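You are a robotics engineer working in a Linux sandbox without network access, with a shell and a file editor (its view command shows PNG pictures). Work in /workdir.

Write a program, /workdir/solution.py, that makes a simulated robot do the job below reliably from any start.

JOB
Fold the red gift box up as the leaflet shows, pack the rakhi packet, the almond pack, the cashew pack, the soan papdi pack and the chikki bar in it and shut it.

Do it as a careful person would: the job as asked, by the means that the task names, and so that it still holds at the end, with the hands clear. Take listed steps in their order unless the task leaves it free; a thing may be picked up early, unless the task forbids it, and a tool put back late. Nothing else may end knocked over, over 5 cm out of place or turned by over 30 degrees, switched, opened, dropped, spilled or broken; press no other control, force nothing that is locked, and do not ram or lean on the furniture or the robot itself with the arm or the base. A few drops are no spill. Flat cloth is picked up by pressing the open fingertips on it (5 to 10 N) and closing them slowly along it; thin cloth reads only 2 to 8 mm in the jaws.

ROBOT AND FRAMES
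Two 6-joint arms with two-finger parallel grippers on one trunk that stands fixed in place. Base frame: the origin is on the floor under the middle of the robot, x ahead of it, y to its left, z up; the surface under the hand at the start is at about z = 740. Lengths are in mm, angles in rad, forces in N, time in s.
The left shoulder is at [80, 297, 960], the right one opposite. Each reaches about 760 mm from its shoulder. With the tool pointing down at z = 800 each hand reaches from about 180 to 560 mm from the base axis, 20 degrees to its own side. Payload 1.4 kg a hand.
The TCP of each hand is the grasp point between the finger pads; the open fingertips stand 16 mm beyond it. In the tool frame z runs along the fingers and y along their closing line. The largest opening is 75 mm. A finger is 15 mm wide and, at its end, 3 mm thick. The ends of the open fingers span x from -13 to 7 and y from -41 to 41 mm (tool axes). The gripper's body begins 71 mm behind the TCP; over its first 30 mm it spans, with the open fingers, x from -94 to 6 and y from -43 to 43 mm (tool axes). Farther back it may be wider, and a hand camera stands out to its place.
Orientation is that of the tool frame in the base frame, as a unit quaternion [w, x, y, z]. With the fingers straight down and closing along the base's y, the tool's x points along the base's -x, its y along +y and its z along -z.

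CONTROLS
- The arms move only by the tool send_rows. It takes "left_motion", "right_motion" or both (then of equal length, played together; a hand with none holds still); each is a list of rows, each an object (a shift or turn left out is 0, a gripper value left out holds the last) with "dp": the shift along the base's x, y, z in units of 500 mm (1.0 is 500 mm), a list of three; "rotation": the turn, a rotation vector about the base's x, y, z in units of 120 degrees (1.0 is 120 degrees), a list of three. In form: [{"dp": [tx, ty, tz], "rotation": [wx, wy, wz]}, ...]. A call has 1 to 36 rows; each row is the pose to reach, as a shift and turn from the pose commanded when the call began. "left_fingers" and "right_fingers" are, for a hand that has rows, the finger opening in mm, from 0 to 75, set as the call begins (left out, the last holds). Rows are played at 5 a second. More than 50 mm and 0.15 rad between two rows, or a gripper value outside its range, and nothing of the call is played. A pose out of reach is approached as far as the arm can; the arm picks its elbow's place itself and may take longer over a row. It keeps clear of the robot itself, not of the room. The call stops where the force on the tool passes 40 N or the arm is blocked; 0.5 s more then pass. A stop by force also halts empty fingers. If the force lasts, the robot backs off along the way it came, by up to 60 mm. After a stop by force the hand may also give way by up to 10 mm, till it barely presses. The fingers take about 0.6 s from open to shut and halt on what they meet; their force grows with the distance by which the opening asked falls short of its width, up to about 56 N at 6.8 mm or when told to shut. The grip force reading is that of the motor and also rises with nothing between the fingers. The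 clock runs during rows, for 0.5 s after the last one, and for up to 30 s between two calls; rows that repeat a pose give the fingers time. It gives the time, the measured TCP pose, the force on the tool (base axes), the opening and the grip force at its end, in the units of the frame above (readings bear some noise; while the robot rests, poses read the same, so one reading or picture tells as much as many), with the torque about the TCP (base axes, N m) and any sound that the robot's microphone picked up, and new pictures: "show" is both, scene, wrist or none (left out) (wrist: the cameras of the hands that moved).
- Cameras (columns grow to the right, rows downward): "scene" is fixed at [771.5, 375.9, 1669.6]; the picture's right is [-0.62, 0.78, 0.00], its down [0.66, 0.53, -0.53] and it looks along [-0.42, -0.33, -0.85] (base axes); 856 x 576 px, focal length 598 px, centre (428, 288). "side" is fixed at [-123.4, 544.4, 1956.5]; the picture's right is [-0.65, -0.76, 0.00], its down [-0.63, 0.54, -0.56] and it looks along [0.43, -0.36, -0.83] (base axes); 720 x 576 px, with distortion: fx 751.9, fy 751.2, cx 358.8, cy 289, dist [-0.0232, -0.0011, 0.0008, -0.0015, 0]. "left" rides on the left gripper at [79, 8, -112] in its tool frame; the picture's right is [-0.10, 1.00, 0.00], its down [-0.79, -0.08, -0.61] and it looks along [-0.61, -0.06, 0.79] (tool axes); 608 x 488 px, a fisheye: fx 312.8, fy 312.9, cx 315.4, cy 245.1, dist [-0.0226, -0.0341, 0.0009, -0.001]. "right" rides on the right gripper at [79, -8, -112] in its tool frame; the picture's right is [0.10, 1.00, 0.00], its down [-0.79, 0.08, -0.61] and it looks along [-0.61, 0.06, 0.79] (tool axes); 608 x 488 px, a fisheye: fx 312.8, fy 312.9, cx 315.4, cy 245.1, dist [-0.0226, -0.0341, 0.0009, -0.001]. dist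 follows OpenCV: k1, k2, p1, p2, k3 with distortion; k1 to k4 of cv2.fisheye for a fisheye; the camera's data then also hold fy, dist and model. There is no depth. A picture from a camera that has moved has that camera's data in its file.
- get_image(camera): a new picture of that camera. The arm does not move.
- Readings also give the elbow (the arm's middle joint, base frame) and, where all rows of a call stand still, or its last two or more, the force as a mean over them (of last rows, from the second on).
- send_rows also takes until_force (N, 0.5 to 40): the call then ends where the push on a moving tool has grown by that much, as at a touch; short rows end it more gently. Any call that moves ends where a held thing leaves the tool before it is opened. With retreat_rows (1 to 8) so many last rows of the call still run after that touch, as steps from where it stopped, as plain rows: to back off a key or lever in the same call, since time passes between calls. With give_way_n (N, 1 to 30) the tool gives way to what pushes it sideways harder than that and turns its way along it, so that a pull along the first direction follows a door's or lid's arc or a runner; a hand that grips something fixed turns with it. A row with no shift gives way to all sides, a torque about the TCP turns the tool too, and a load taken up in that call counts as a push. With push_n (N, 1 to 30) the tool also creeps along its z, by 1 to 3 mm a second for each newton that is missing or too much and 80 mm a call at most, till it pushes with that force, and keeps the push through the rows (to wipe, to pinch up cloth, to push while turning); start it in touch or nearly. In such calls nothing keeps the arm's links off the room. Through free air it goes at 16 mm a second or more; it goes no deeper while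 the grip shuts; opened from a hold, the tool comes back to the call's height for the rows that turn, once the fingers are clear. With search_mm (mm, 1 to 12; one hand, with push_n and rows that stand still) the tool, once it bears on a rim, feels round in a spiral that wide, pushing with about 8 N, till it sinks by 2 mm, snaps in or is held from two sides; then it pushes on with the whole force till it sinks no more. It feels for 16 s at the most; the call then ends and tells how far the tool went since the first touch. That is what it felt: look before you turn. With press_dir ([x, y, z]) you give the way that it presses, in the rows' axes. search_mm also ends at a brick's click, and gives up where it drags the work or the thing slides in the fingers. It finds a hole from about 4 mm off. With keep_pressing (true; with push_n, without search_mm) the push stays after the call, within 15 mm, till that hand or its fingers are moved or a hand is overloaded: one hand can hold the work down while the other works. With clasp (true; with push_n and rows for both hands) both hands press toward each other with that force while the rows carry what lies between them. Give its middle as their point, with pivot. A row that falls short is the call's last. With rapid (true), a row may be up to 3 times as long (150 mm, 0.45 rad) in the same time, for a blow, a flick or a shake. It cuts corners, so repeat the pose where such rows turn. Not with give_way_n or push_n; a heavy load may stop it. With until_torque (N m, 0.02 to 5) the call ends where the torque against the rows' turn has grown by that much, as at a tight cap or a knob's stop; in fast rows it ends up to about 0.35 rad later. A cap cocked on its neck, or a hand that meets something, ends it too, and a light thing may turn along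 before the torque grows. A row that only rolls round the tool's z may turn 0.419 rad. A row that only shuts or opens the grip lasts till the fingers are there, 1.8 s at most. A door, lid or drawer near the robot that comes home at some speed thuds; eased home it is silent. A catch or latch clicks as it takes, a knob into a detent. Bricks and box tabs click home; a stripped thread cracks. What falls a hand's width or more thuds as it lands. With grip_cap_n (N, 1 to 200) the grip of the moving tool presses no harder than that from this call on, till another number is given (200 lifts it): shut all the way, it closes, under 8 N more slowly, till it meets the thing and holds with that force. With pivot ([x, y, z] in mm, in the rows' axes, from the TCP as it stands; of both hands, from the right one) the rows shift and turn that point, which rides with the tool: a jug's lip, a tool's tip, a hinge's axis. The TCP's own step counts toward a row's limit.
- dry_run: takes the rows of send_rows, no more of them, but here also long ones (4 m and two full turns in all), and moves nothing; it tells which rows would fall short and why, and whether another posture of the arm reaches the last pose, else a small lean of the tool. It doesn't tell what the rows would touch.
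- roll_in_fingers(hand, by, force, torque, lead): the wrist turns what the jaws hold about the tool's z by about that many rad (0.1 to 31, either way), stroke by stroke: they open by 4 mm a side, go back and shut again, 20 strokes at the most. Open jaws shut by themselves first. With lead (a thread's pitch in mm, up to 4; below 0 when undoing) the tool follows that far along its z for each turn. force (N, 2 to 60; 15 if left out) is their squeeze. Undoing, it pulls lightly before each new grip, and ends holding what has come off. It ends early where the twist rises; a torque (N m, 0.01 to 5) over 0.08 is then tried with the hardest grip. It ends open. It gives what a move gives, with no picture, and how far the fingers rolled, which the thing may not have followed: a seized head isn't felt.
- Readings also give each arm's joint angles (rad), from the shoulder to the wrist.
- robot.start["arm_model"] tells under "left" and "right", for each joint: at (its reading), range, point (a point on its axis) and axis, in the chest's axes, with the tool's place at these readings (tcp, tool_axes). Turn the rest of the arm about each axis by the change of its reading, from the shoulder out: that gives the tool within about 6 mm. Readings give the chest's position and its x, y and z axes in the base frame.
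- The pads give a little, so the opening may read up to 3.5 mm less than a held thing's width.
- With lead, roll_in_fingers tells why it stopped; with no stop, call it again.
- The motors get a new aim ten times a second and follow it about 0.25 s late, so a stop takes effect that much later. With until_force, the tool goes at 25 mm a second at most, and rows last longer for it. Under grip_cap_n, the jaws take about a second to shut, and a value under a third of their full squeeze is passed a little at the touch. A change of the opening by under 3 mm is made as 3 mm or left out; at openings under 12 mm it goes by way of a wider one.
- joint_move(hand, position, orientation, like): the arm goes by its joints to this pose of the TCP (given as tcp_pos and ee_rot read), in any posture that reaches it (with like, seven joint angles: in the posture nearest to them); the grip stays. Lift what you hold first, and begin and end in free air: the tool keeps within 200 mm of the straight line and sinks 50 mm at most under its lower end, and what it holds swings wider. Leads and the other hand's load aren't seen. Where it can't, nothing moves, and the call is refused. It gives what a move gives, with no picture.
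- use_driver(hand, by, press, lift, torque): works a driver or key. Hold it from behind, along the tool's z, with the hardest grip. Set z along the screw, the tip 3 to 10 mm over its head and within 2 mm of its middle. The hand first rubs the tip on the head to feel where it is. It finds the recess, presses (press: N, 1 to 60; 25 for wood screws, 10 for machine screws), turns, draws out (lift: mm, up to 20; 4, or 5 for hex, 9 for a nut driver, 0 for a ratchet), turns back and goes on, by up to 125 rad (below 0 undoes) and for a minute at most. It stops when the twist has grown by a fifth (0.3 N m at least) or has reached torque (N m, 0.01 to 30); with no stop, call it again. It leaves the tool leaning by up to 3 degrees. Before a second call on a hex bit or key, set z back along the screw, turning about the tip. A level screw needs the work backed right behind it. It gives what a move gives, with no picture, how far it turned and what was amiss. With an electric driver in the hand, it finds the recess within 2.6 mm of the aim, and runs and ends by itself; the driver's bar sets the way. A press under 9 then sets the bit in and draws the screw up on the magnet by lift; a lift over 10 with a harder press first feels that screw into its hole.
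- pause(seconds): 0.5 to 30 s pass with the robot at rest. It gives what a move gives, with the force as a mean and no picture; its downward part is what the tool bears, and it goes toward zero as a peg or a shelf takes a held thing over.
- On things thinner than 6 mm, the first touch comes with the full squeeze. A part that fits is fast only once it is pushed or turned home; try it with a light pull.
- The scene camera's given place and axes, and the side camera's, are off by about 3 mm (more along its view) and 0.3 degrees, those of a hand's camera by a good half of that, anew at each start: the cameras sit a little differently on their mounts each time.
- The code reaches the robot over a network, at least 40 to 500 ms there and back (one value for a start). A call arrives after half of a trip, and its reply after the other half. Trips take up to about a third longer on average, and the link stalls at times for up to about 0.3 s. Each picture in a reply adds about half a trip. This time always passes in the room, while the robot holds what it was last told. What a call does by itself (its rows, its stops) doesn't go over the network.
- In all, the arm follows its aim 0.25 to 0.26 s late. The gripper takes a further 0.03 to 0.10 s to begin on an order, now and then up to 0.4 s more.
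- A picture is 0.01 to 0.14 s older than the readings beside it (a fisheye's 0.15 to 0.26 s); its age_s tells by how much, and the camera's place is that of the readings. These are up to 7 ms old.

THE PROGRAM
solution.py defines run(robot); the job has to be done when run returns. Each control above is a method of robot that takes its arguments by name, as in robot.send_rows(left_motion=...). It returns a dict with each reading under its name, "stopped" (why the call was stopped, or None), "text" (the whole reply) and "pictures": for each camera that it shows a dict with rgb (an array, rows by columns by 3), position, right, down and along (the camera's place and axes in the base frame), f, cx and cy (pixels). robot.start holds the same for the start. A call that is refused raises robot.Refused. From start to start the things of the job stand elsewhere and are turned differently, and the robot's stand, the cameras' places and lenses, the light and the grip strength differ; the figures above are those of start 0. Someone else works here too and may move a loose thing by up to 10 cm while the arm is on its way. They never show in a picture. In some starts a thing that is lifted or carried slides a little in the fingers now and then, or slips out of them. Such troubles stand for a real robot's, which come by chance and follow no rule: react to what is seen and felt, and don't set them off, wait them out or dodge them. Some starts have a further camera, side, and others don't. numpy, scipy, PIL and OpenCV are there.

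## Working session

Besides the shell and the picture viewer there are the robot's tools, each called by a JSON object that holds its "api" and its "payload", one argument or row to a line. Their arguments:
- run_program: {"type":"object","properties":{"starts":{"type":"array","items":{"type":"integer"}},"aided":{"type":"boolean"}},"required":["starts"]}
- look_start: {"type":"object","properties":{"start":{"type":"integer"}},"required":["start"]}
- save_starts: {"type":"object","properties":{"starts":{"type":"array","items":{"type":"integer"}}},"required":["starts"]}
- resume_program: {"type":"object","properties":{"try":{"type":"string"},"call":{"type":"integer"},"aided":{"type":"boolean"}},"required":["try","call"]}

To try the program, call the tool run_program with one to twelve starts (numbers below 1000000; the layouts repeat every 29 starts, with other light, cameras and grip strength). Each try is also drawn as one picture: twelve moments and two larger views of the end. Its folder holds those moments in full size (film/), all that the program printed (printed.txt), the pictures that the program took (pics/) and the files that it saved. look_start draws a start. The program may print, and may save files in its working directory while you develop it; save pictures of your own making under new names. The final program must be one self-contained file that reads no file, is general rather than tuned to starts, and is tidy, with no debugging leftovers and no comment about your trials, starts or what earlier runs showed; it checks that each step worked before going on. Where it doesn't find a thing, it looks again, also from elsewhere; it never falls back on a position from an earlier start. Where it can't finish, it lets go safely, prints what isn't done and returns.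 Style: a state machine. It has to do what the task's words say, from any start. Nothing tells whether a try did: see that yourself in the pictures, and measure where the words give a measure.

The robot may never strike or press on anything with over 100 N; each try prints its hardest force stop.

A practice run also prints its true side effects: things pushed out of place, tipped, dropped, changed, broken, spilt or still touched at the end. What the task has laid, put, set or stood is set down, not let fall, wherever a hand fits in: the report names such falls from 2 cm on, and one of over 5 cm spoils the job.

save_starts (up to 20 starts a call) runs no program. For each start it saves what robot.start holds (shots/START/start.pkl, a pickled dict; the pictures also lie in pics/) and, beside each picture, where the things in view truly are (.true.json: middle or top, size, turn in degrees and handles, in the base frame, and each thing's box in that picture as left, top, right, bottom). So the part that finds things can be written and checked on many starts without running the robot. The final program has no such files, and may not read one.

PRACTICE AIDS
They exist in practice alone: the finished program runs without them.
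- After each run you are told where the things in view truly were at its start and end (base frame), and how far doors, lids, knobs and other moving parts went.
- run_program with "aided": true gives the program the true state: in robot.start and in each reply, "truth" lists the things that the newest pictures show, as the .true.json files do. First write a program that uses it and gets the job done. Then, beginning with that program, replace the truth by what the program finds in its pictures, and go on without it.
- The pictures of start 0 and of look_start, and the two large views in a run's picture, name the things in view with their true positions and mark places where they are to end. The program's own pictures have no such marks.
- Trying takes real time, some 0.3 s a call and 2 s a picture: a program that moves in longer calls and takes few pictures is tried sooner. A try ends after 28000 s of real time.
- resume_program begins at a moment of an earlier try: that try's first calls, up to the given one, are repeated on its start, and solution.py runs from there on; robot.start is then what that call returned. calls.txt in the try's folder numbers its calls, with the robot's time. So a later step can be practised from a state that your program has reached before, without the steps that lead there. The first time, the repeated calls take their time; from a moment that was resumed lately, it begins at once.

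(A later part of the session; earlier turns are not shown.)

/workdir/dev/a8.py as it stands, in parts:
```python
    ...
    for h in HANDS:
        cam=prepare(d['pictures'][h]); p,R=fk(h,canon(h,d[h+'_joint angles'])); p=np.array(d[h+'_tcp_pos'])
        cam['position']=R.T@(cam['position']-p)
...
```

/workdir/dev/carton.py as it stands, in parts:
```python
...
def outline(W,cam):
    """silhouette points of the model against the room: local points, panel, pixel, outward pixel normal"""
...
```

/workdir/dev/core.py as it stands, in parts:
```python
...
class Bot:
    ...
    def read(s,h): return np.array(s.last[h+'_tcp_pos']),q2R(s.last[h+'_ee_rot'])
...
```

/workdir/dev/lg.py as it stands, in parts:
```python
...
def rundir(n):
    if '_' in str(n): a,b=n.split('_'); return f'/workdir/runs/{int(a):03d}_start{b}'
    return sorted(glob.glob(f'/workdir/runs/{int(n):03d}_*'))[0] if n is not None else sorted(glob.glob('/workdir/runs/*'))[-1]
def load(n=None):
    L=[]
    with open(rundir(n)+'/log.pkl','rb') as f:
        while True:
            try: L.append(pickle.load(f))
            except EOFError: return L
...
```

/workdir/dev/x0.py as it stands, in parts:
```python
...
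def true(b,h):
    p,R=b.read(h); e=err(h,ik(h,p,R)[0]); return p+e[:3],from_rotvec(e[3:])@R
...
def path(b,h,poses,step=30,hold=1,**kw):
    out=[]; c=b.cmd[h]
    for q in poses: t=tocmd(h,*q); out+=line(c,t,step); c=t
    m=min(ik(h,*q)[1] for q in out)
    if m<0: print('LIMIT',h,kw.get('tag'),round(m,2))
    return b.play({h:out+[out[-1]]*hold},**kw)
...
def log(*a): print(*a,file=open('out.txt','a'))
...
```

View /tmp/a.png

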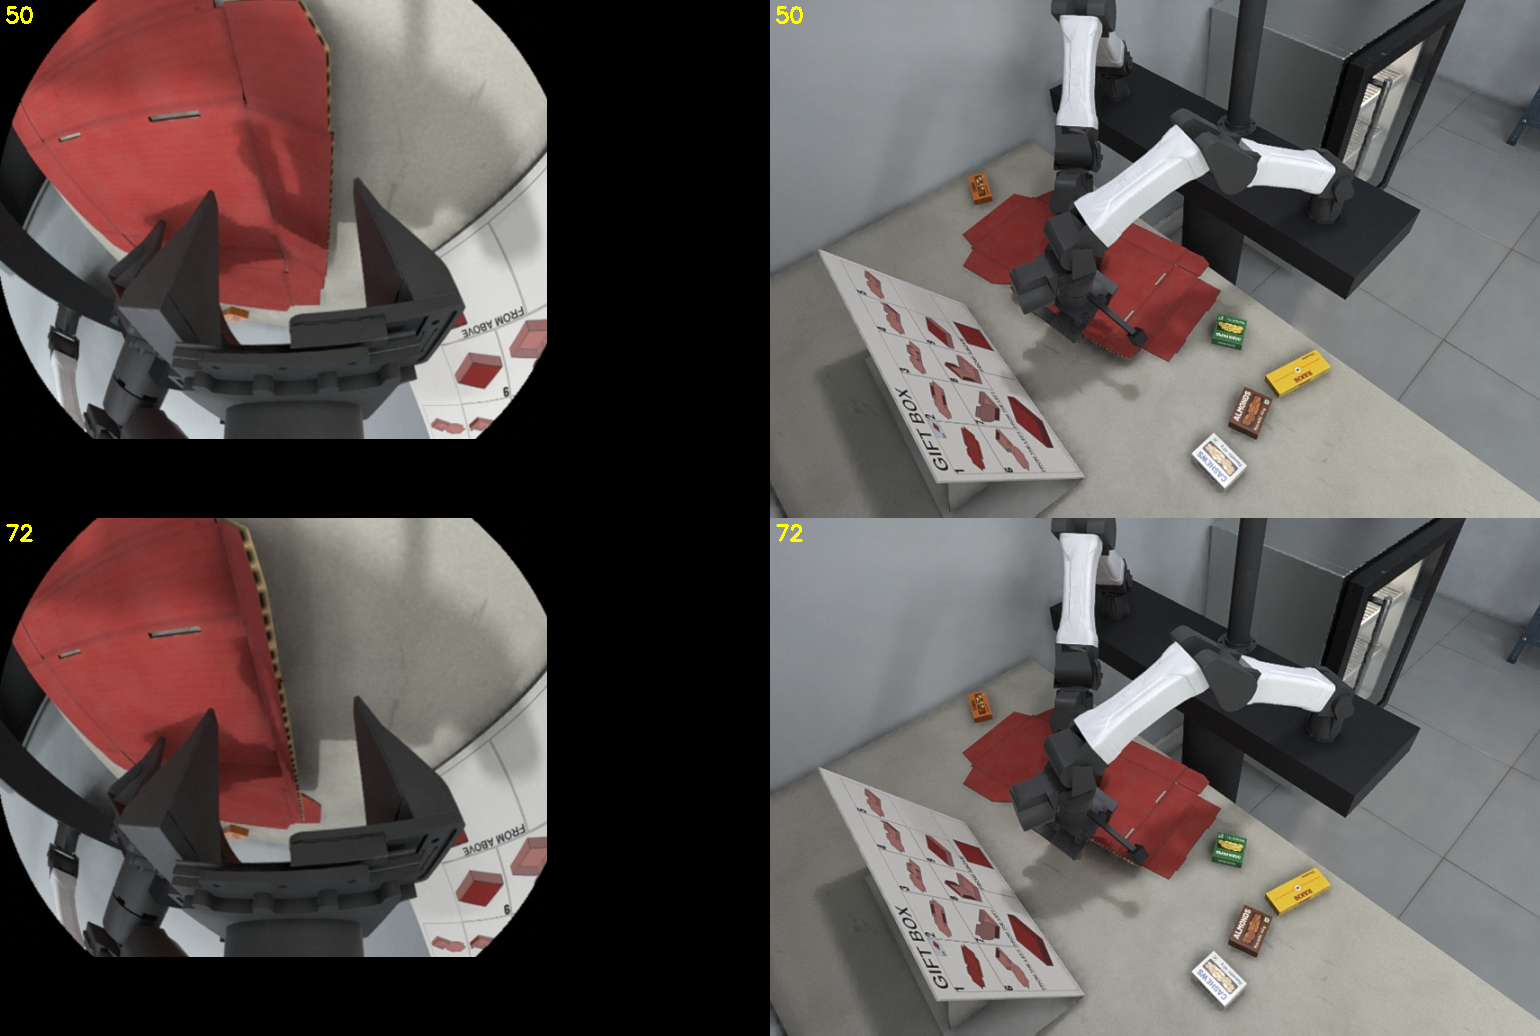

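```bash
cd /workdir/dev; cat a5.py; cat a6.py | head -40; python3 - <<'E'
import json,glob,numpy as np
np.set_printoptions(precision=1,suppress=True)
import collections
D=collections.defaultdict(list)
for f in glob.glob('../shots/*/pics/*scene*.true.json'):
    T=json.load(open(f))['things']; b=T[0]; a=np.radians(b['yaw']); R=np.array([[np.cos(a),np.sin(a)],[-np.sin(a),np.cos(a)]])
    for t in T:
        if 'pivot' in t: D[t['name']].append(R@(np.array(t['pivot'][:2])-b['centre'][:2]))
for k,v in D.items(): print(k,np.mean(v,0),len(v))
E
```

```text
from lg import *
from carton import *
np.set_printoptions(precision=2,suppress=True,linewidth=220)
def grav(h,q):
    p,R,pts,ax=chain(h,q)
    ms=[(1.5,(pts[1]+pts[2])/2,1),(1.0,(pts[2]+pts[3])/2,2),(.45,(pts[3]+pts[4])/2,3),(.4,pts[4]+R@[0,0,20],4),(.7,pts[4]+R@[5,0,90],5)]
    return np.array([sum(np.cross((c-pts[j])/1e3,[0,0,-9.81*m])@ax[j] for m,c,k in ms if k>=j) for j in range(6)])
def skew(v): return np.array([[0,-v[2],v[1]],[v[2],0,-v[0]],[-v[1],v[0],0]])
data={h:[] for h in HANDS}
for run,ns in((4,range(0,53)),(5,(2,11))):
  L=load(run); r=L[0]
  for d in L:
    if 'time_s' in d: r=d
    if d['n'] not in ns: continue
    for h in HANDS:
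        if h not in d['pictures']: continue
        cam=prepare(pic(d,h)); e,sd,res,(P,t,n)=fit_camera(cam,np.array([408,62,rad(-170)]))
        q=canon(h,r[h+'_joint angles']); p0,R0=fk(h,q)
        tip=cam['position']+e[:3]+from_rotvec(e[3:])@(p0-cam['position'])
        fr=np.r_[r[h+'_contact_force'],r[h+'_ft_torque']]
        data[h].append((q,np.r_[tip-p0,e[3:]],ik(h,*r['cmd'][h])[0]-q))
def feats(h,q,lag,mode):
    p,R,pts,ax=chain(h,q); J=np.array([np.r_[np.cross(a,p-o),a] for a,o in zip(ax,pts)]).T
    F=[];S=[]
    if 'o' in mode: F.append(J); S+=[.04]*6
    if 'T' in mode: F.append(np.r_[np.eye(3),np.zeros((3,3))]); S+=[10]*3
    if 'B' in mode: F.append(np.r_[-skew(p-pts[0]),np.eye(3)]); S+=[.02]*3
    if 't' in mode: F.append(np.r_[R,np.zeros((3,3))]); S+=[5]*3
    if 'r' in mode: F.append(np.r_[np.zeros((3,3)),R]); S+=[.02]*3
    if 'g' in mode: F.append(J*grav(h,q)); S+=[.01]*6
    if 's' in mode: F.append(J*(q-[0,.5,0,.8,0,0])); S+=[.02]*6
    if 'l' in mode: F.append(J*np.tanh(lag/.003)); S+=[.005]*6
    if 'L' in mode: F.append(np.array([np.r_[(pts[i+1]-pts[i]),0,0,0] for i in(1,2,3)]).T); S+=[.02]*3
    return np.hstack(F)*S,np.array(S)
w=np.r_[[1/.8]*3,[1/rad(.15)]*3]
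for mode in('o','oT','oB','otr','og','os','oL','oTB','oTl','oTg','oTs','oTtr','oTBtr','oTBgl','oTBgslL'):
  for h in HANDS:
    A=[feats(h,q,l,mode)[0]*w[:,None] for q,_,l in data[h]]; y=[e*w for _,e,_ in data[h]]; S=feats(h,*data[h][0][::2],mode)[1]
    E=[]
    for i in range(len(A)):
        a=np.vstack(A[:i]+A[i+1:]); x=np.linalg.solve(a.T@a+np.eye(a.shape[1]),a.T@np.concatenate(y[:i]+y[i+1:])); E.append((y[i]-A[i]@x)/w)
    r=np.sqrt(np.mean(np.square(E),0)); x=x*S
    print(mode,h[0],r[:3],np.degrees(r[3:]),np.where(S<1,np.degrees(x),x).round(1) if len(x)<20 else '')
mode='oTBtr'; out={}
for h in HANDS:
    a=np.vstack([feats(h,q,l,mode)[0]*w[:,None] for q,_,l in data[h]]); y=np.concatenate([e*w for _,e,_ in data[h]])
    S=feats(h,*data[h][0][::2],mode)[1]; k=np.r_[[1]*12,[(5/1.5)**2]*3,[(.02/.003)**2]*3]
    out[h]=np.linalg.solve(a.T@a+np.diag(k),a.T@y)*S; print(out[h])
pickle.dump(out,open('cal12.pkl','wb'))
from lg import *
from carton import *
xs=np.arange(900,100,-4.); ys=np.arange(650,-650,-4.); Yg,Xg=np.meshgrid(ys,xs); P=np.c_[Xg.ravel(),Yg.ravel(),np.full(Xg.size,740.)]
ims=[]
for s in range(29):
    D=pickle.load(open(f'../shots/{s}/start.pkl','rb'))['pictures']; out=np.zeros((*Xg.shape,3),'f4')
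    for c in('scene','side'):
        im=sample(D[c]['rgb'],project(D[c],P).reshape(*Xg.shape,2)).astype('f4')
        im*=150/np.percentile(im.max(2),85); g=im.max(2); g=np.where(g>190,40,g); o=out.max(2); o=np.where(o>190,40,o)
        m=g>o+(0 if c=='scene' else 25); out[m]=im[m]
    out=np.clip(out,0,255).astype('u1')
    for x in(200,300,400,600): cv2.line(out,(0,int((900-x)/4)),(400,int((900-x)/4)),(0,160,160))
    for y in(300,-300): cv2.circle(out,(int((650-y)/4),210),int(536/4),(255,255,0))
    ims.append(label(out,s))
sheet(ims,5)
red gift box right side [101.5  -0.1] 23
red gift box right back ear [128.8  83.3] 27
red gift box right front ear [128.7 -83.2] 24
red gift box right lid wing [ 97.1 221.4] 24
red gift box inner wall [   0.  -146.4] 21
red gift box wall top [  -0.  -139.6] 22
red gift box back wall [ 0.1 86.6] 24
red gift box front wall [  0.1 -86.7] 25
red gift box lid [  0.  139.5] 24
red gift box left front ear [-128.4  -83.5] 9
red gift box left side [-101.5   -0.4] 5
red gift box lid flap [ -0.5 302.5] 13
red gift box left back ear [-128.6   83. ] 7
red gift box left lid wing [-97.2 221.4] 7
```

```bash
mkdir -p /workdir/src; cd /workdir/src
cat > a_kin.py <<'E'
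"""Folds the gift box up from its flat blank, packs the five gifts in it and shuts it."""
import heapq

import cv2
import numpy as np
from scipy.spatial.distance import cdist
from scipy.spatial.transform import Rotation

# ---------------------------------------------------------------- geometry

X, Y, Z = np.eye(3)
rad, deg = np.radians, np.degrees
TABLE = 740.0
CROSS = np.array([np.cross(np.eye(3), axis).ravel() for axis in np.eye(3)])


def norm(v):
    return np.linalg.norm(v, axis=-1)


def unit(v):
    return v / (norm(v)[..., None] + 1e-12)


def wrap(a):
    return (a + np.pi) % (2 * np.pi) - np.pi


def skew(v):
    return (v @ CROSS).reshape(*np.shape(v), 3)


def spin(v):
    """Rotation matrices of rotation vectors."""
    a = norm(v)[..., None, None] + 1e-12
    k = skew(v) / a
    return np.eye(3) + np.sin(a) * k + (1 - np.cos(a)) * k @ k


def about(axis, a):
    return spin(np.asarray(a, float)[..., None] * axis)


def rotvec(R):
    return Rotation.from_matrix(R).as_rotvec()


def flip(R):
    return np.swapaxes(R, -1, -2)


def apply(R, v):
    return (R @ np.asarray(v, float)[..., None])[..., 0]


def frame(p, R=np.eye(3), point=np.zeros(3)):
    """The poses (4 x 4) with axes R that bring their own point to p."""
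    p = np.asarray(p, float) - apply(R, point)
    T = np.zeros((*p.shape[:-1], 4, 4))
    T[..., :3, :3], T[..., :3, 3], T[..., 3, 3] = R, p, 1
    return T


def place(T, point):
    return apply(T[..., :3, :3], point) + T[..., :3, 3]


def local(T, p):
    return apply(flip(T[..., :3, :3]), p - T[..., :3, 3])


def shifted(T, by):
    return frame(T[..., :3, 3] + by, T[..., :3, :3])


def blend(A, B, t, point):
    """Poses between A and B along which the given tool point goes straight."""
    a, b = place(A, point), place(B, point)
    turn = rotvec(B[:3, :3] @ A[:3, :3].T)
    return frame(a + t[:, None] * (b - a), spin(t[:, None] * turn) @ A[:3, :3], point)


def apart(A, B):
    return norm(A[:3, 3] - B[:3, 3]), norm(rotvec(B[:3, :3] @ A[:3, :3].T))


# ---------------------------------------------------------------- the arms' build

HANDS = ("left", "right")
SIDE = {"left": 1, "right": -1}
DOWN = np.diag([-1.0, 1, -1])
FLANGE = np.array([[0.0, 0, 1], [0, 1, 0], [-1, 0, 0]])
WRIST = np.array([44.0, 0, 166.3])
TIP = np.array([1.0, 0, 16])
UPPER, FORE = 264.0, np.array([245.0, 0, 60])
LOW = np.array([-2.5, -1.536, -1.536, -1.536, -1.536, -2.059])
HIGH = np.array([2.5, 2.059, 1.483, 1.536, 1.536, 2.059])
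STIFFNESS = np.array([80, 80, 80, 10.5, 10.5, 10.5]) * 900  # N mm a rad
FRICTION_LAG = np.array([3, 10.5, 5, 4.3, 5, 4.6]) / 1000  # rad


def shoulder(hand):
    return np.array([60.0, 300 * SIDE[hand], 960])


def chain(hand, q):
    """The tool's pose, and a point on and the direction of each joint's axis."""
    R = about(Z, q[..., 0])
    start = shoulder(hand) + 20 * R[..., 0]
    axes = [R[..., 2]] + [R[..., 1]] * 3
    R = R @ about(Y, q[..., 1])
    elbow = start + UPPER * R[..., 2]
    R = R @ about(Y, q[..., 2])
    knuckle = elbow + R @ FORE
    R = R @ about(Y, q[..., 3])
    wrist = knuckle + 74 * R[..., 0]
    axes.append(R[..., 2])
    R = R @ about(Z, q[..., 4])
    axes.append(R[..., 0])
    R = R @ about(X, q[..., 5]) @ FLANGE
    points = [shoulder(hand) + 0 * start, start, elbow, knuckle, wrist, wrist]
    return frame(wrist + R @ WRIST, R), np.stack(points, -2), np.stack(axes, -2)


def solve_joints(hand, T):
    """Joint angles for tool poses, and how far (about rad) they stay from every limit."""
    w = place(T, -WRIST) - shoulder(hand)
    heading = np.arctan2(w[..., 1], w[..., 0])
    M = about(Z, -heading) @ T[..., :3, :3] @ FLANGE.T
    pitch = np.arctan2(-M[..., 2, 0], M[..., 0, 0])
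    r = norm(w[..., :2]) - 20 - 74 * np.cos(pitch)
    z = w[..., 2] + 74 * np.sin(pitch)
    fore, span = norm(FORE), np.hypot(r, z)
    bend = np.arccos(np.clip((span**2 - UPPER**2 - fore**2) / (2 * UPPER * fore), -1, 1))
    lift = np.arctan2(r, z) - np.arctan2(fore * np.sin(bend), UPPER + fore * np.cos(bend))
    elbow = bend - np.arctan2(FORE[0], FORE[2])
    q = np.stack([heading, lift, elbow, pitch - lift - elbow, np.arcsin(np.clip(M[..., 1, 0], -1, 1)),
                  np.arctan2(-M[..., 1, 2], M[..., 1, 1])], -1)
    return q, np.minimum(np.minimum(q - LOW, HIGH - q).min(-1), (UPPER + fore - 8 - span) / 100)


def read_joints(hand, reply):
    q, s = reply[hand + "_joint angles"], SIDE[hand]
    return np.array([-s * q[0], q[1], q[3] - np.pi / 2, q[4], s * (q[5] - np.pi / 2), -s * q[6]])


def read_pose(hand, reply):
    R = Rotation.from_quat(np.roll(reply[hand + "_ee_rot"], -1)).as_matrix()
    return frame(reply[hand + "_tcp_pos"], R)


# Balls (x, z, radius in the tool frame) that fill a finger, the fingertip first.
FINGER = np.array([(0.5, 12, 4), (1, 0, 5), (-13, 2, 4), (0, -14, 6), (-14, -12, 6), (-27, -12, 5), (-1, -31, 8),
                   (-21, -29, 8), (-42, -28, 7), (-4, -52, 11), (-31, -50, 11), (-59, -42, 9), (-80, -56, 12)], float)
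PALM = [(x, y, -91, 21) for x in (-74, -44, -14) for y in (-23, 0, 23)]
PALM += [(-44, 0, -128, 40), (-44, 0, -166, 40), (15, 0, -128, 14), (45, 0, -128, 14)]
TIP_BALLS = 6


def balls(hand, q, opening):
    """Centres and radii of balls that fill the arm; the first TIP_BALLS are the ends of the fingers."""
    T, points, axes = chain(hand, q)
    own = [(x, s * (opening / 2 + 0.7 * r), z, r) for x, z, r in FINGER for s in (1, -1)]
    own = np.array(own + PALM + [(79, 8 * SIDE[hand], -114, 23)])
    centres = [place(T[..., None, :, :], own[:, :3]), points[..., 4:5, :] + axes[..., 4:5, :] * [[30], [56]]]
    radii = [own[:, 3], [36, 34]]
    for joint, count, radius in ((4, 2, 40), (3, 5, 46), (2, 4, 50)):
        a, b = points[..., joint, None, :], points[..., joint - 1, None, :]
        centres.append(a + (b - a) * np.linspace(0, 1, count + 1)[1:, None])
        radii.append([radius] * count)
    return np.concatenate(centres, -2), np.concatenate(radii)


E
cat > b_cam.py <<'E'
from a_kin import *  #DEV
# ---------------------------------------------------------------- cameras


class View:
    """One picture with its lens, and its camera's pose (x right, y down, z ahead)."""

    def __init__(self, name, picture):
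        self.name, self.rgb = name, picture["rgb"]
        self.fisheye = picture.get("model") == "fisheye"
        self.focal = np.array([picture["f"], picture.get("fy", picture["f"])])
        self.centre = np.array([picture["cx"], picture["cy"]])
        self.dist = np.array(picture.get("dist", np.zeros(5)), float)
        axes = np.array([picture["right"], picture["down"], picture["along"]], float).T
        self.told = self.pose = frame(picture["position"], Rotation.from_matrix(axes).as_matrix())
        self.smooth = cv2.GaussianBlur(self.rgb.astype("f4"), (0, 0), 0.7)

    @property
    def eye(self):
        return self.pose[:3, 3]

    def distort(self, x, y):
        k1, k2, p1, p2, k3 = self.dist
        r2 = x * x + y * y
        s = 1 + r2 * (k1 + r2 * (k2 + r2 * k3))
        return np.stack([x * s + 2 * p1 * x * y + p2 * (r2 + 2 * x * x),
                         y * s + 2 * p2 * x * y + p1 * (r2 + 2 * y * y)], -1)

    def fisheye_gain(self, angle):
        return 1 + sum(k * angle ** (2 * i + 2) for i, k in enumerate(self.dist))

    def project(self, points):
        q = (points - self.eye) @ self.pose[:3, :3]
        if self.fisheye:
            angle = np.minimum(np.arctan2(norm(q[..., :2]), q[..., 2]), 1.3)
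            xy = unit(q[..., :2]) * (angle * self.fisheye_gain(angle))[..., None]
        else:
            depth = np.maximum(q[..., 2], 0.7 * norm(q[..., :2]) + 1e-6)
            xy = self.distort(q[..., 0] / depth, q[..., 1] / depth)
        return xy * self.focal + self.centre

    def rays(self, pixels):
        xy = (pixels - self.centre) / self.focal
        if self.fisheye:
            angle = norm(xy)
            for _ in range(5):
                angle = np.minimum(norm(xy) / self.fisheye_gain(angle), 1.3)
            q = np.concatenate([unit(xy) * np.sin(angle)[..., None], np.cos(angle)[..., None]], -1)
        else:
            flat = xy
            for _ in range(4):
                flat = flat + xy - self.distort(flat[..., 0], flat[..., 1])
            q = unit(np.concatenate([flat, np.ones_like(flat[..., :1])], -1))
        return q @ self.pose[:3, :3].T

    def shows(self, pixels, border=5):
        inside = ((pixels > border) & (pixels < np.array(self.rgb.shape[1::-1]) - border)).all(-1)
        return inside & (norm((pixels - self.centre) / self.focal) < 0.955) if self.fisheye else inside

    def sample(self, pixels):
        uv = (pixels - 0.5).astype("f4")
        return cv2.remap(self.smooth, uv[..., 0], uv[..., 1], cv2.INTER_LINEAR, borderMode=cv2.BORDER_REPLICATE)

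    def behind(self, points, centres, radii):
        """Which of the points lie behind one of the balls."""
        way, to = points - self.eye, centres - self.eye
        along = unit(way) @ to.T
        miss = (to**2).sum(1) - along**2
        return ((miss < radii**2) & (along > 0) & (along - radii < norm(way)[:, None])).any(1)


E
cat > c_carton.py <<'E'
from b_cam import *  #DEV
# ---------------------------------------------------------------- the carton
# Box frame: origin on the table under the middle of the floor, y toward the lid.

CARD = 2.8
WALL = 53.1


def mirrored(half):
    return half + [(-x, y) for x, y in half[::-1]]


def cut_blank():
    """For each panel: its parent, its outline, the middle of its crease and the way from there to its free edge."""
    tab = [(39.5, -198.3), (40.5, -201.3), (71.5, -201.3), (72.5, -198.3)]
    panels = {
        "floor": (None, mirrored([(101.5, -86.6), (101.5, 86.5)]), None, None),
        "front": ("floor", mirrored([(102.5, -139.7), (102.5, -86.6)]), (0, -86.6), (0, -1)),
        "top": ("front", mirrored([(99, -146.4), (99.5, -139.7)]), (0, -139.7), (0, -1)),
        "inner": ("top", mirrored(tab + [(96, -198.3), (99, -146.4)]), (0, -146.4), (0, -1)),
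        "back": ("floor", mirrored([(101.3, 86.5), (101.3, 139.5)]), (0, 86.5), (0, 1)),
        "lid": ("back", mirrored([(97.2, 139.5), (97.2, 302.7)]), (0, 139.5), (0, 1)),
        "flap": ("lid", mirrored([(93, 302.7), (80.5, 347.6)]), (0, 302.7), (0, 1)),
    }
    side = [(101.5, -83.3), (154.7, -83.3), (154.7, 83.3), (101.5, 83.3)]
    ear = [(105, 83.3), (152.8, 83.3), (152.8, 124), (143.3, 143.6), (105, 143.6)]
    wing = [(97.2, 146), (104, 147.3), (112, 152.3), (121, 160.5), (131, 174), (142.2, 195), (142.2, 278.5),
            (97.2, 296.5)]
    for s, sign in ((1, "+"), (-1, "-")):
        panels["side" + sign] = ("floor", np.multiply(side, (s, 1)), (s * 101.5, 0), (s, 0))
        for e, name in ((-1, "fore"), (1, "aft")):
            panels[name + sign] = ("side" + sign, np.multiply(ear, (s, e)), (s * 128.9, e * 83.3), (0, e))
        panels["wing" + sign] = ("lid", np.multiply(wing, (s, 1)), (s * 97.2, 236), (s, 0))
    return panels


class Panel:
    def __init__(self, name, parent, outline, crease, way):
        self.name, self.parent, self.outline = name, parent, np.array(outline, float)
        low, high = self.outline.min(0), self.outline.max(0)
        self.middle, self.half = np.append((low + high) / 2, 0), np.append(high - low, CARD) / 2
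        self.mask = np.zeros((1200, 700), "u1")
        cv2.fillPoly(self.mask, [np.round((self.outline + [175, 220]) * 32).astype("i4")], 1, shift=4)
        if parent:
            way = np.append(way, 0.0)
            self.crease = frame(np.append(crease, 0), np.c_[way, np.cross(Z, way), Z])
            self.length = float(((self.outline - crease) @ way[:2]).max())

    def covers(self, points):
        i = np.clip(np.round((points[:, :2] + [175, 220]) * 2), 0, [699, 1199]).astype(int)
        return self.mask[i[:, 1], i[:, 0]] > 0


PANELS = {name: Panel(name, *data) for name, data in cut_blank().items()}
NAMES = list(PANELS)
FOLDS = NAMES[1:]
SLOT = np.array([(39.5, -82.2), (39.5, -77.6), (72.5, -77.6), (72.5, -82.2)])


def lineage(name):
    return [name] + lineage(PANELS[name].parent) if name else []


def family(name):
    return [other for other in NAMES if name in lineage(other)]


def cut_edges(step=5.0):
    """Points along the blank's cut edges: panel number, place, outward normal."""
    rows = []
    loops = [(i, panel.outline, 1) for i, panel in enumerate(PANELS.values())]
    for i, loop, outward in loops + [(0, SLOT * (s, 1), -1) for s in (1, -1)]:
        after = np.roll(loop, -1, 0)
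        hand = outward * np.sign(np.sum(loop[:, 0] * after[:, 1] - loop[:, 1] * after[:, 0]))
        for a, b in zip(loop, after):
            count = int(norm(b - a) / step)
            normal = unit(b - a)[::-1] * (hand, -hand)
            rows += [(i, *(a + (b - a) * (k + 0.5) / count), 0, *normal, 0) for k in range(count)]
    rows = np.array(rows)
    beyond = rows[:, 1:4] + rows[:, 4:]
    free = ~np.any([p.covers(beyond) & (rows[:, 0] != i) for i, p in enumerate(PANELS.values())], 0)
    return rows[free, 0].astype(int), rows[free, 1:4], rows[free, 4:]


EDGE_PANEL, EDGE_POINT, EDGE_NORMAL = cut_edges()
MOVES_WITH = np.array([[fold in lineage(name) for fold in FOLDS] for name in NAMES])


def panel_frames(box, angles):
    """For each panel the pose that takes its points on the flat blank into the room."""
    frames = {"floor": shifted(box, Z * CARD / 2)}
    for name in FOLDS:
        crease = PANELS[name].crease
        fold = frame(crease[:3, 3], about(crease[:3, 1], -angles[name]), crease[:3, 3])
        frames[name] = frames[PANELS[name].parent] @ fold
    return frames


def card_depth(frames, eye, rays):
    """How far each ray goes till it meets the carton."""
    depth = np.full(len(rays), np.inf)
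    for name, T in frames.items():
        start, way = local(T, eye), rays @ T[:3, :3]
        face = np.sign(start[2]) * CARD / 2
        t = np.clip((face - start[2]) / np.where(abs(way[:, 2]) < 1e-6, 1e-6, way[:, 2]), -1, 1e4)
        meets = (t > 0) & (t < depth) & PANELS[name].covers(start + way * t[:, None])
        depth[meets] = t[meets]
    return depth


def rest_angle(folded):
    """Where a crease springs back to after it has been folded that far."""
    return 0.58 * max(folded - rad(12), 0)


E
cat > d_track.py <<'E'
from c_carton import *  #DEV
# ---------------------------------------------------------------- tracking

POSE, ANGLES = slice(0, 3), slice(3, 17)
CAMERA = {"left": slice(17, 41), "right": slice(41, 65), "scene": slice(65, 71), "side": slice(71, 77)}
# A hand's errors: joint zeros, shift and tilt of its shoulder, its camera's mount, and what holds only nearby.
HAND_DOUBT = [0.02, 0.02, 0.02, 0.04, 0.04, 0.05] + [9] * 3 + [0.015] * 3 + [1.5] * 3 + [0.003] * 3
NEARBY_DOUBT = np.array([1.0] * 3 + [0.0035] * 3)
FIXED_DOUBT = [4] * 3 + [0.005] * 3


def error_basis(hand, q):
    """How the hand's first twelve errors shift and turn the tool; and the tool's pose as read."""
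    T, points, axes = chain(hand, q)
    arms = T[..., None, :3, 3] - points
    joints = flip(np.concatenate([np.cross(axes, arms), axes], -1))
    mount = np.zeros_like(joints) + np.eye(6)
    mount[..., :3, 3:] = -skew(arms[..., 0, :])
    return np.concatenate([joints, mount], -1), T


def nudged(T, twist):
    return frame(T[..., :3, 3] + twist[..., :3], spin(twist[..., 3:]) @ T[..., :3, :3])


def find_red_edges(view, pixels, normals, reach):
    """Along each normal, how far off (px) red card ends, and whether it does so clearly."""
    steps = np.arange(-reach.max() - 4, reach.max() + 4.01, 0.5)
    lines = pixels[:, None] + normals[:, None] * steps[:, None]
    across = normals[:, None, ::-1] * (1, -1)
    colour = sum(view.sample(lines + k * across) for k in (-2.5, 0, 2.5)) / 3
    excess = colour[..., 0] - colour[..., 1]
    red = np.clip(((colour[..., 0] - colour[..., 1:].max(-1)) / (colour[..., 0] + 12) - 0.2) / 0.2, 0, 1)
    red[~view.shows(lines, 1)] = np.nan
    i = np.arange(8, len(steps) - 8)
    score = np.mean([red[:, i - k] for k in range(2, 8)], 0) - np.min([red[:, i + k] for k in range(1, 6)], 0)
    score += 0.1 * (excess[:, i - 2] - excess[:, i + 2]) / (abs(excess[:, i - 4]) + 10)
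    score -= 0.2 * abs(steps[i]) / reach[:, None] + 9 * (abs(steps[i]) > reach[:, None])
    score = np.nan_to_num(score, nan=-1)
    j = i[score.argmax(1)]
    profile = np.take_along_axis(excess, j[:, None] + np.arange(-7, 8), 1)
    inside = profile[:, :3].mean(1, keepdims=True)
    profile[:, 7:] = np.minimum.accumulate(profile[:, 7:], 1)
    share = np.clip((profile - profile[:, -1:]) / np.maximum(inside - profile[:, -1:], 1), 0, 1)
    return steps[j] + (share.sum(1) - 7.5) / 2, score.max(1) > 0.45


class Tracker:
    """A Kalman filter over the carton's pose and folds and the errors of hands and cameras, fed by card edges."""

    def __init__(self):
        doubt = [1, 1, 1] + [0.01] * 14 + (HAND_DOUBT + list(NEARBY_DOUBT)) * 2 + FIXED_DOUBT * 2
        self.x, self.cov = np.zeros(len(doubt)), np.diag(np.square(doubt))
        self.seen_at = {hand: np.zeros(6) for hand in HANDS}

    @property
    def box(self):
        return frame([*self.x[:2], TABLE], about(Z, self.x[2]))

    @property
    def angles(self):
        return dict(zip(FOLDS, self.x[ANGLES]))

    def frames(self, **angles):
        return panel_frames(self.box, {**self.angles, **angles})

    def assume(self, index, value, doubt):
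        self.x[index], self.cov[index, :], self.cov[:, index] = value, 0, 0
        self.cov[index, index] = np.square(doubt)

    def assume_fold(self, name, angle, doubt):
        self.assume(3 + FOLDS.index(name), angle, doubt)

    def fold_doubt(self, name):
        return np.sqrt(self.cov.diagonal()[3 + FOLDS.index(name)])

    def loosen(self, shift, folds=rad(0.5)):
        """The carton may have moved by about that many mm."""
        self.cov[range(17), range(17)] += np.square([shift, shift, shift / 150] + [folds] * 14)

    def nearness(self, hand, q):
        return np.exp(-((q - self.seen_at[hand]) ** 2).sum(-1) / 0.5)

    def hand_error(self, hand, q):
        basis, T = error_basis(hand, q)
        errors = self.x[CAMERA[hand]]
        return basis @ errors[:12] + self.nearness(hand, q)[..., None] * errors[18:], T

    def true_pose(self, hand, q):
        twist, T = self.hand_error(hand, q)
        return nudged(T, twist)

    def joints(self, hand, T):
        """The joint readings at which the tool truly stands at T, and their margin."""
        q, margin = solve_joints(hand, T)
        for _ in range(2):
            q, margin = solve_joints(hand, nudged(T, -self.hand_error(hand, q)[0]))
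        return q, margin

    def aim(self, view):
        """Corrects the view's pose; returns how its shift and turn depend on its camera's errors."""
        errors = self.x[CAMERA[view.name]]
        if view.name not in HANDS:
            view.pose = nudged(view.told, errors)
            return np.eye(6)
        basis, T = error_basis(view.name, view.q)
        mount, lever = np.kron(np.eye(2), T[:3, :3]), np.eye(6)
        lever[:3, 3:] = -skew(view.told[:3, 3] - T[:3, 3])
        view.pose = self.true_pose(view.name, view.q) @ np.linalg.inv(T) @ nudged(view.told, mount @ errors[12:18])
        return np.hstack([lever @ basis, mount, lever])

    def edges(self, view, hiding):
        """The red faces' borders that the view should show: panel, point, pixel, normal, pixels a mm."""
        frames = self.frames()
        T = np.array(list(frames.values()))[EDGE_PANEL]
        sight = local(T, view.eye) - EDGE_POINT
        own = EDGE_POINT + np.sign(sight[:, 2:]) * Z * CARD / 2
        points = place(T, own)
        pixels = view.project(points)
        slope = np.stack([view.project(points + axis) - pixels for axis in (X, Y, Z)], -1)
        normals = unit(apply(slope @ T[:, :3, :3], np.cross(EDGE_NORMAL, Z))[:, ::-1] * (1, -1))
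        outward = (apply(slope @ T[:, :3, :3], EDGE_NORMAL) * normals).sum(1)
        normals *= np.sign(outward)[:, None]
        slope = apply(flip(slope), normals)
        cut_width = -(slope * T[:, :3, 2]).sum(1) * np.sign(sight[:, 2]) * CARD
        good = view.shows(pixels) & (abs(outward) > 0.14) & ~view.behind(points, *hiding)
        good &= card_depth(frames, view.eye, unit(points - view.eye)) > norm(sight) - 4
        clear = np.all([np.isinf(card_depth(frames, view.eye, view.rays(pixels + k * normals))) for k in (2, 4)], 0)
        good &= clear | (cut_width > 2.5)
        return EDGE_PANEL[good], own[good], pixels[good], normals[good], slope[good]

    def sensitivity(self, view, panel, own, slope):
        """The edge points in the room, and how their pixels move with the state."""
        frames = self.frames()
        points = place(np.array(list(frames.values()))[panel], own)
        J = np.zeros((len(points), len(self.x)))
        J[:, :2], J[:, 2] = slope[:, :2], np.cross(points - self.box[:3, 3], slope)[:, 2]
        creases = np.array([frames[name] @ PANELS[name].crease for name in FOLDS])
        levers = np.cross(points[:, None] - creases[:, :3, 3], slope[:, None])
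        J[:, ANGLES] = -(levers * creases[:, :3, 1]).sum(-1) * MOVES_WITH[panel]
        camera = self.aim(view)
        J[:, CAMERA[view.name]] = -np.hstack([slope, np.cross(points - view.eye, slope)]) @ camera
        return points, J

    def move_on(self, hand, q):
        """Errors that held only near the last picture's posture fade."""
        keep, i = self.nearness(hand, q), np.arange(CAMERA[hand].stop - 6, CAMERA[hand].stop)
        self.x[i] *= keep
        self.cov[i] *= keep
        self.cov[:, i] *= keep
        self.cov[i, i] += (1.05 - keep**2) * NEARBY_DOUBT**2
        self.seen_at[hand] = q

    def see(self, view, hiding):
        """Fits the state to a picture; returns the share of the expected edge points that were found."""
        if view.name in HANDS:
            self.move_on(view.name, view.q)
        prior, information, share, cov = self.x.copy(), np.linalg.inv(self.cov), 0.0, self.cov
        for limit in (45, 24, 12, 6, 3, 3):
            self.aim(view)
            panel, own, pixels, normals, slope = self.edges(view, hiding(view))
            if len(panel) < 10:
                return 0.0
            J = self.sensitivity(view, panel, own, slope)[1]
            reach = np.clip(2 + 2.5 * np.sqrt(((J @ self.cov) * J).sum(1)), 3, limit)
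            if reach.max() < limit / 2:
                continue
            offsets, found = find_red_edges(view, pixels, normals, reach)
            target = (pixels * normals).sum(1) + offsets
            noise = np.maximum(0.7, reach / 4)
            for _ in range(3):
                points, J = self.sensitivity(view, panel, own, slope)
                miss = target - (view.project(points) * normals).sum(1)
                weight = found / (noise**2 + miss**2) / 4
                cov = np.linalg.inv(information + (J.T * weight) @ J)
                self.x += cov @ (J.T @ (weight * miss) - information @ (self.x - prior))
            share = np.mean(found & (abs(miss) < 1.5))
        self.cov = (cov + cov.T) / 2
        self.aim(view)
        view.fit = panel, pixels, normals, offsets, found  #DEV
        return share


E
cat > dv.py <<'E'
# offline helpers
import sys,glob,pickle,time; sys.path.insert(0,'/workdir/src')
from d_track import *
from PIL import Image
np.set_printoptions(precision=1,suppress=True,linewidth=220)
def rundir(n):
    if '_' in str(n): a,b=n.split('_'); return f'/workdir/runs/{int(a):03d}_start{b}'
    return sorted(glob.glob(f'/workdir/runs/{int(n):03d}_*'))[0] if n is not None else sorted(glob.glob('/workdir/runs/*'))[-1]
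def load(n=None):
    L=[]
    with open(rundir(n)+'/log.pkl','rb') as f:
        while True:
            try: L.append(pickle.load(f))
            except EOFError: return L
def pic(d,c):
    p=dict(d['pictures'][c])
    if p['rgb'].ndim<3: p['rgb']=cv2.imdecode(p['rgb'],1)
    return p
def sheet(ims,cols=3,scale=1,path='/tmp/a.png',gain=1):
    h=max(i.shape[0] for i in ims); w=max(i.shape[1] for i in ims)
    ims=[np.pad(i,((0,h-i.shape[0]),(0,w-i.shape[1]),(0,0))) for i in ims]; ims+=[ims[0]*0]*(-len(ims)%cols)
    g=np.vstack([np.hstack(ims[i:i+cols]) for i in range(0,len(ims),cols)])
    g=np.clip(g*float(gain),0,255).astype('u1')
    Image.fromarray(cv2.resize(g,None,fx=scale,fy=scale,interpolation=cv2.INTER_AREA)).save(path)
def label(im,t): im=np.ascontiguousarray(im); cv2.putText(im,str(t),(5,22),0,.7,(255,255,0),2); return im
TN={'front':'front wall','top':'wall top','inner':'inner wall','back':'back wall','lid':'lid','flap':'lid flap'}
for s,w in(('+','right'),('-','left')): TN.update({'side'+s:w+' side','fore'+s:w+' front ear','aft'+s:w+' back ear','wing'+s:w+' lid wing'})
def truth(r): return {x['name'].replace('red gift box ',''):x for x in (r['truth']['things'] if isinstance(r['truth'],dict) else r['truth'])}
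def tang(r): t=truth(r); return {k:t[v]['now'] for k,v in TN.items() if v in t and 'now' in t[v]}
def overlay(view,tr=None,scale=1):
    im=cv2.resize(view.rgb,None,fx=scale,fy=scale,interpolation=cv2.INTER_CUBIC)
    if hasattr(view,'fit'):
        panel,px,n,off,found=view.fit
        for p,m,o,f in zip(px,n,off,found): cv2.circle(im,tuple(np.round((p*scale-.5)*16).astype(int)),20,(0,255,0) if f and abs(o)<1.5 else (255,255,0) if f else (0,120,255),-1,cv2.LINE_AA,4)
    return im
E
cat > t1.py <<'E'
from dv import *
L=load(18); tr=Tracker(); tr.assume([0,1,2],[408,62,rad(-170)],[2,2,.01]); ims=[]
Ls=[d for d in load(4) if d['pictures']][:14]+L
for d in Ls:
    if 'time_s' in d: r=d
    for c in d['pictures']:
        v=View(c,pic(d,c))
        if c in HANDS: v.q=read_joints(c,r)
        def hiding(v):
            B=[]
            for h in HANDS:
                q=read_joints(h,r); C,R=balls(h,q,r[h+'_gripper_width']); C=place(tr.true_pose(h,q)@np.linalg.inv(chain(h,q)[0]),C); k=norm(C-v.eye)>R+12
                B.append(np.c_[C,R+(4 if h==v.name else 8)][k])
            B=np.vstack(B); return B[:,:3],B[:,3]
        A=tang(d) if 'truth' in d else {}
        if c==list(d['pictures'])[0]:
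          tr.loosen(2)
          if abs(A.get('side-',0))>1: tr.assume_fold('side-',rad(A['side-']+6),rad(8))
        t=time.time(); s=tr.see(v,hiding); t=time.time()-t
        print(d['n'],c,round(s,2),len(v.fit[0]) if hasattr(v,'fit') else 0,tr.x[:2],deg(tr.x[2]).round(1),truth(d)['red gift box']['centre'][:2] if 'truth' in d else '',{k:(round(deg(a),1),A.get(k)) for k,a in tr.angles.items() if abs(deg(a))>2.5},round(t,2))
        if d in L and d['n'] in(50,72) and c in('left','scene') if any(d is e for e in L) else False: ims.append(overlay(v))
sheet(ims,2)
E
sed -i 's/if d in L and d\[/if d[/' t1.py; python3 t1.py | sed 's/np.float64//g'
```

```text
0 scene 0.99 321 [407.4  61.7] -169.5 [408.0, 62.0] {} 0.11
0 right 0.97 206 [407.2  61.6] -169.6 [408.0, 62.0] {} 0.14
0 left 0.98 280 [407.   61.6] -169.5 [408.0, 62.0] {} 0.16
0 side 0.99 325 [407.6  61.9] -169.5 [408.0, 62.0] {} 0.09
3 scene 0.99 321 [407.6  61.7] -169.5 [408.0, 62.0] {} 0.09
5 left 0.84 140 [406.9  61.6] -169.7 [408.0, 62.0] {} 0.12
7 left 0.98 150 [406.8  60.3] -169.4 [408.0, 62.0] {} 0.11
9 left 0.96 230 [406.3  59.9] -169.7 [408.0, 62.0] {} 0.11
11 left 0.94 100 [406.4  60.7] -169.5 [408.0, 62.0] {} 0.1
13 left 0.96 180 [404.1  59.4] -169.8 [408.0, 62.0] {} 0.11
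15 left 0.96 217 [404.5  60.4] -169.8 [408.0, 62.0] {} 0.11
17 left 0.99 147 [405.5  62.2] -169.5 [408.0, 62.0] {} 0.11
19 left 0.97 198 [404.2  62.2] -169.9 [408.0, 62.0] {} 0.11
21 left 0.93 225 [404.6  62.2] -169.5 [408.0, 62.0] {} 0.12
23 left 0.97 237 [406.4  61.7] -169.5 [408.0, 62.0] {} 0.12
25 left 0.93 147 [406.3  60.1] -169.8 [408.0, 62.0] {} 0.11
27 left 0.91 260 [404.3  61.6] -169.7 [408.0, 62.0] {} 0.11
0 scene 0.99 322 [407.3  61.7] -169.5 [408.0, 62.0] {} 0.1
0 right 0.97 207 [407.3  61.6] -169.5 [408.0, 62.0] {} 0.07
0 left 0.97 280 [407.3  61.6] -169.5 [408.0, 62.0] {} 0.08
0 side 0.99 325 [407.3  61.6] -169.5 [408.0, 62.0] {} 0.06
2 left 0.95 111 [405.9  60.7] -169.6 [408.0, 62.0] {} 0.08
18 left 0.88 160 [405.   59.2] -169.3 [405.0, 61.0] {'side-': ((10.9), 2.0)} 0.1
41 scene 0.98 203 [403.9  59.6] -168.8 [404.0, 61.0] {'side-': ((16.5), 17.5)} 0.07
41 left 0.87 158 [404.1  59.9] -168.8 [404.0, 61.0] {'side-': ((16.8), 17.5)} 0.08
50 scene 0.98 205 [403.8  59.8] -168.8 [404.0, 61.0] {'side-': ((27.7), 28.6)} 0.06
50 left 0.91 150 [404.  60.] -168.7 [404.0, 61.0] {'side-': ((27.6), 28.6)} 0.08
61 scene 0.98 185 [403.7  59.8] -168.7 [404.0, 61.0] {'side-': ((52.0), 46.0)} 0.06
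61 left 0.9 143 [403.7  60. ] -168.7 [404.0, 61.0] {'side-': ((45.5), 46.0)} 0.1
72 scene 0.98 185 [403.4  59.7] -168.6 [404.0, 60.0] {'side-': ((67.0), 61.0)} 0.06
72 left 0.93 156 [403.5  60. ] -168.7 [404.0, 60.0] {'side-': ((61.2), 61.0)} 0.1
91 scene 0.98 185 [403.   59.7] -168.6 [403.0, 60.0] {'side-': ((88.3), 82.3)} 0.06
91 left 0.94 178 [403.   59.6] -168.5 [403.0, 60.0] {'side-': ((82.2), 82.3)} 0.11
115 scene 0.99 183 [402.4  59.3] -168.5 [403.0, 60.0] {'side-': ((99.8), 93.8)} 0.07
115 left 0.71 184 [402.8  59.5] -168.5 [403.0, 60.0] {'side-': ((94.0), 93.8)} 0.11
```

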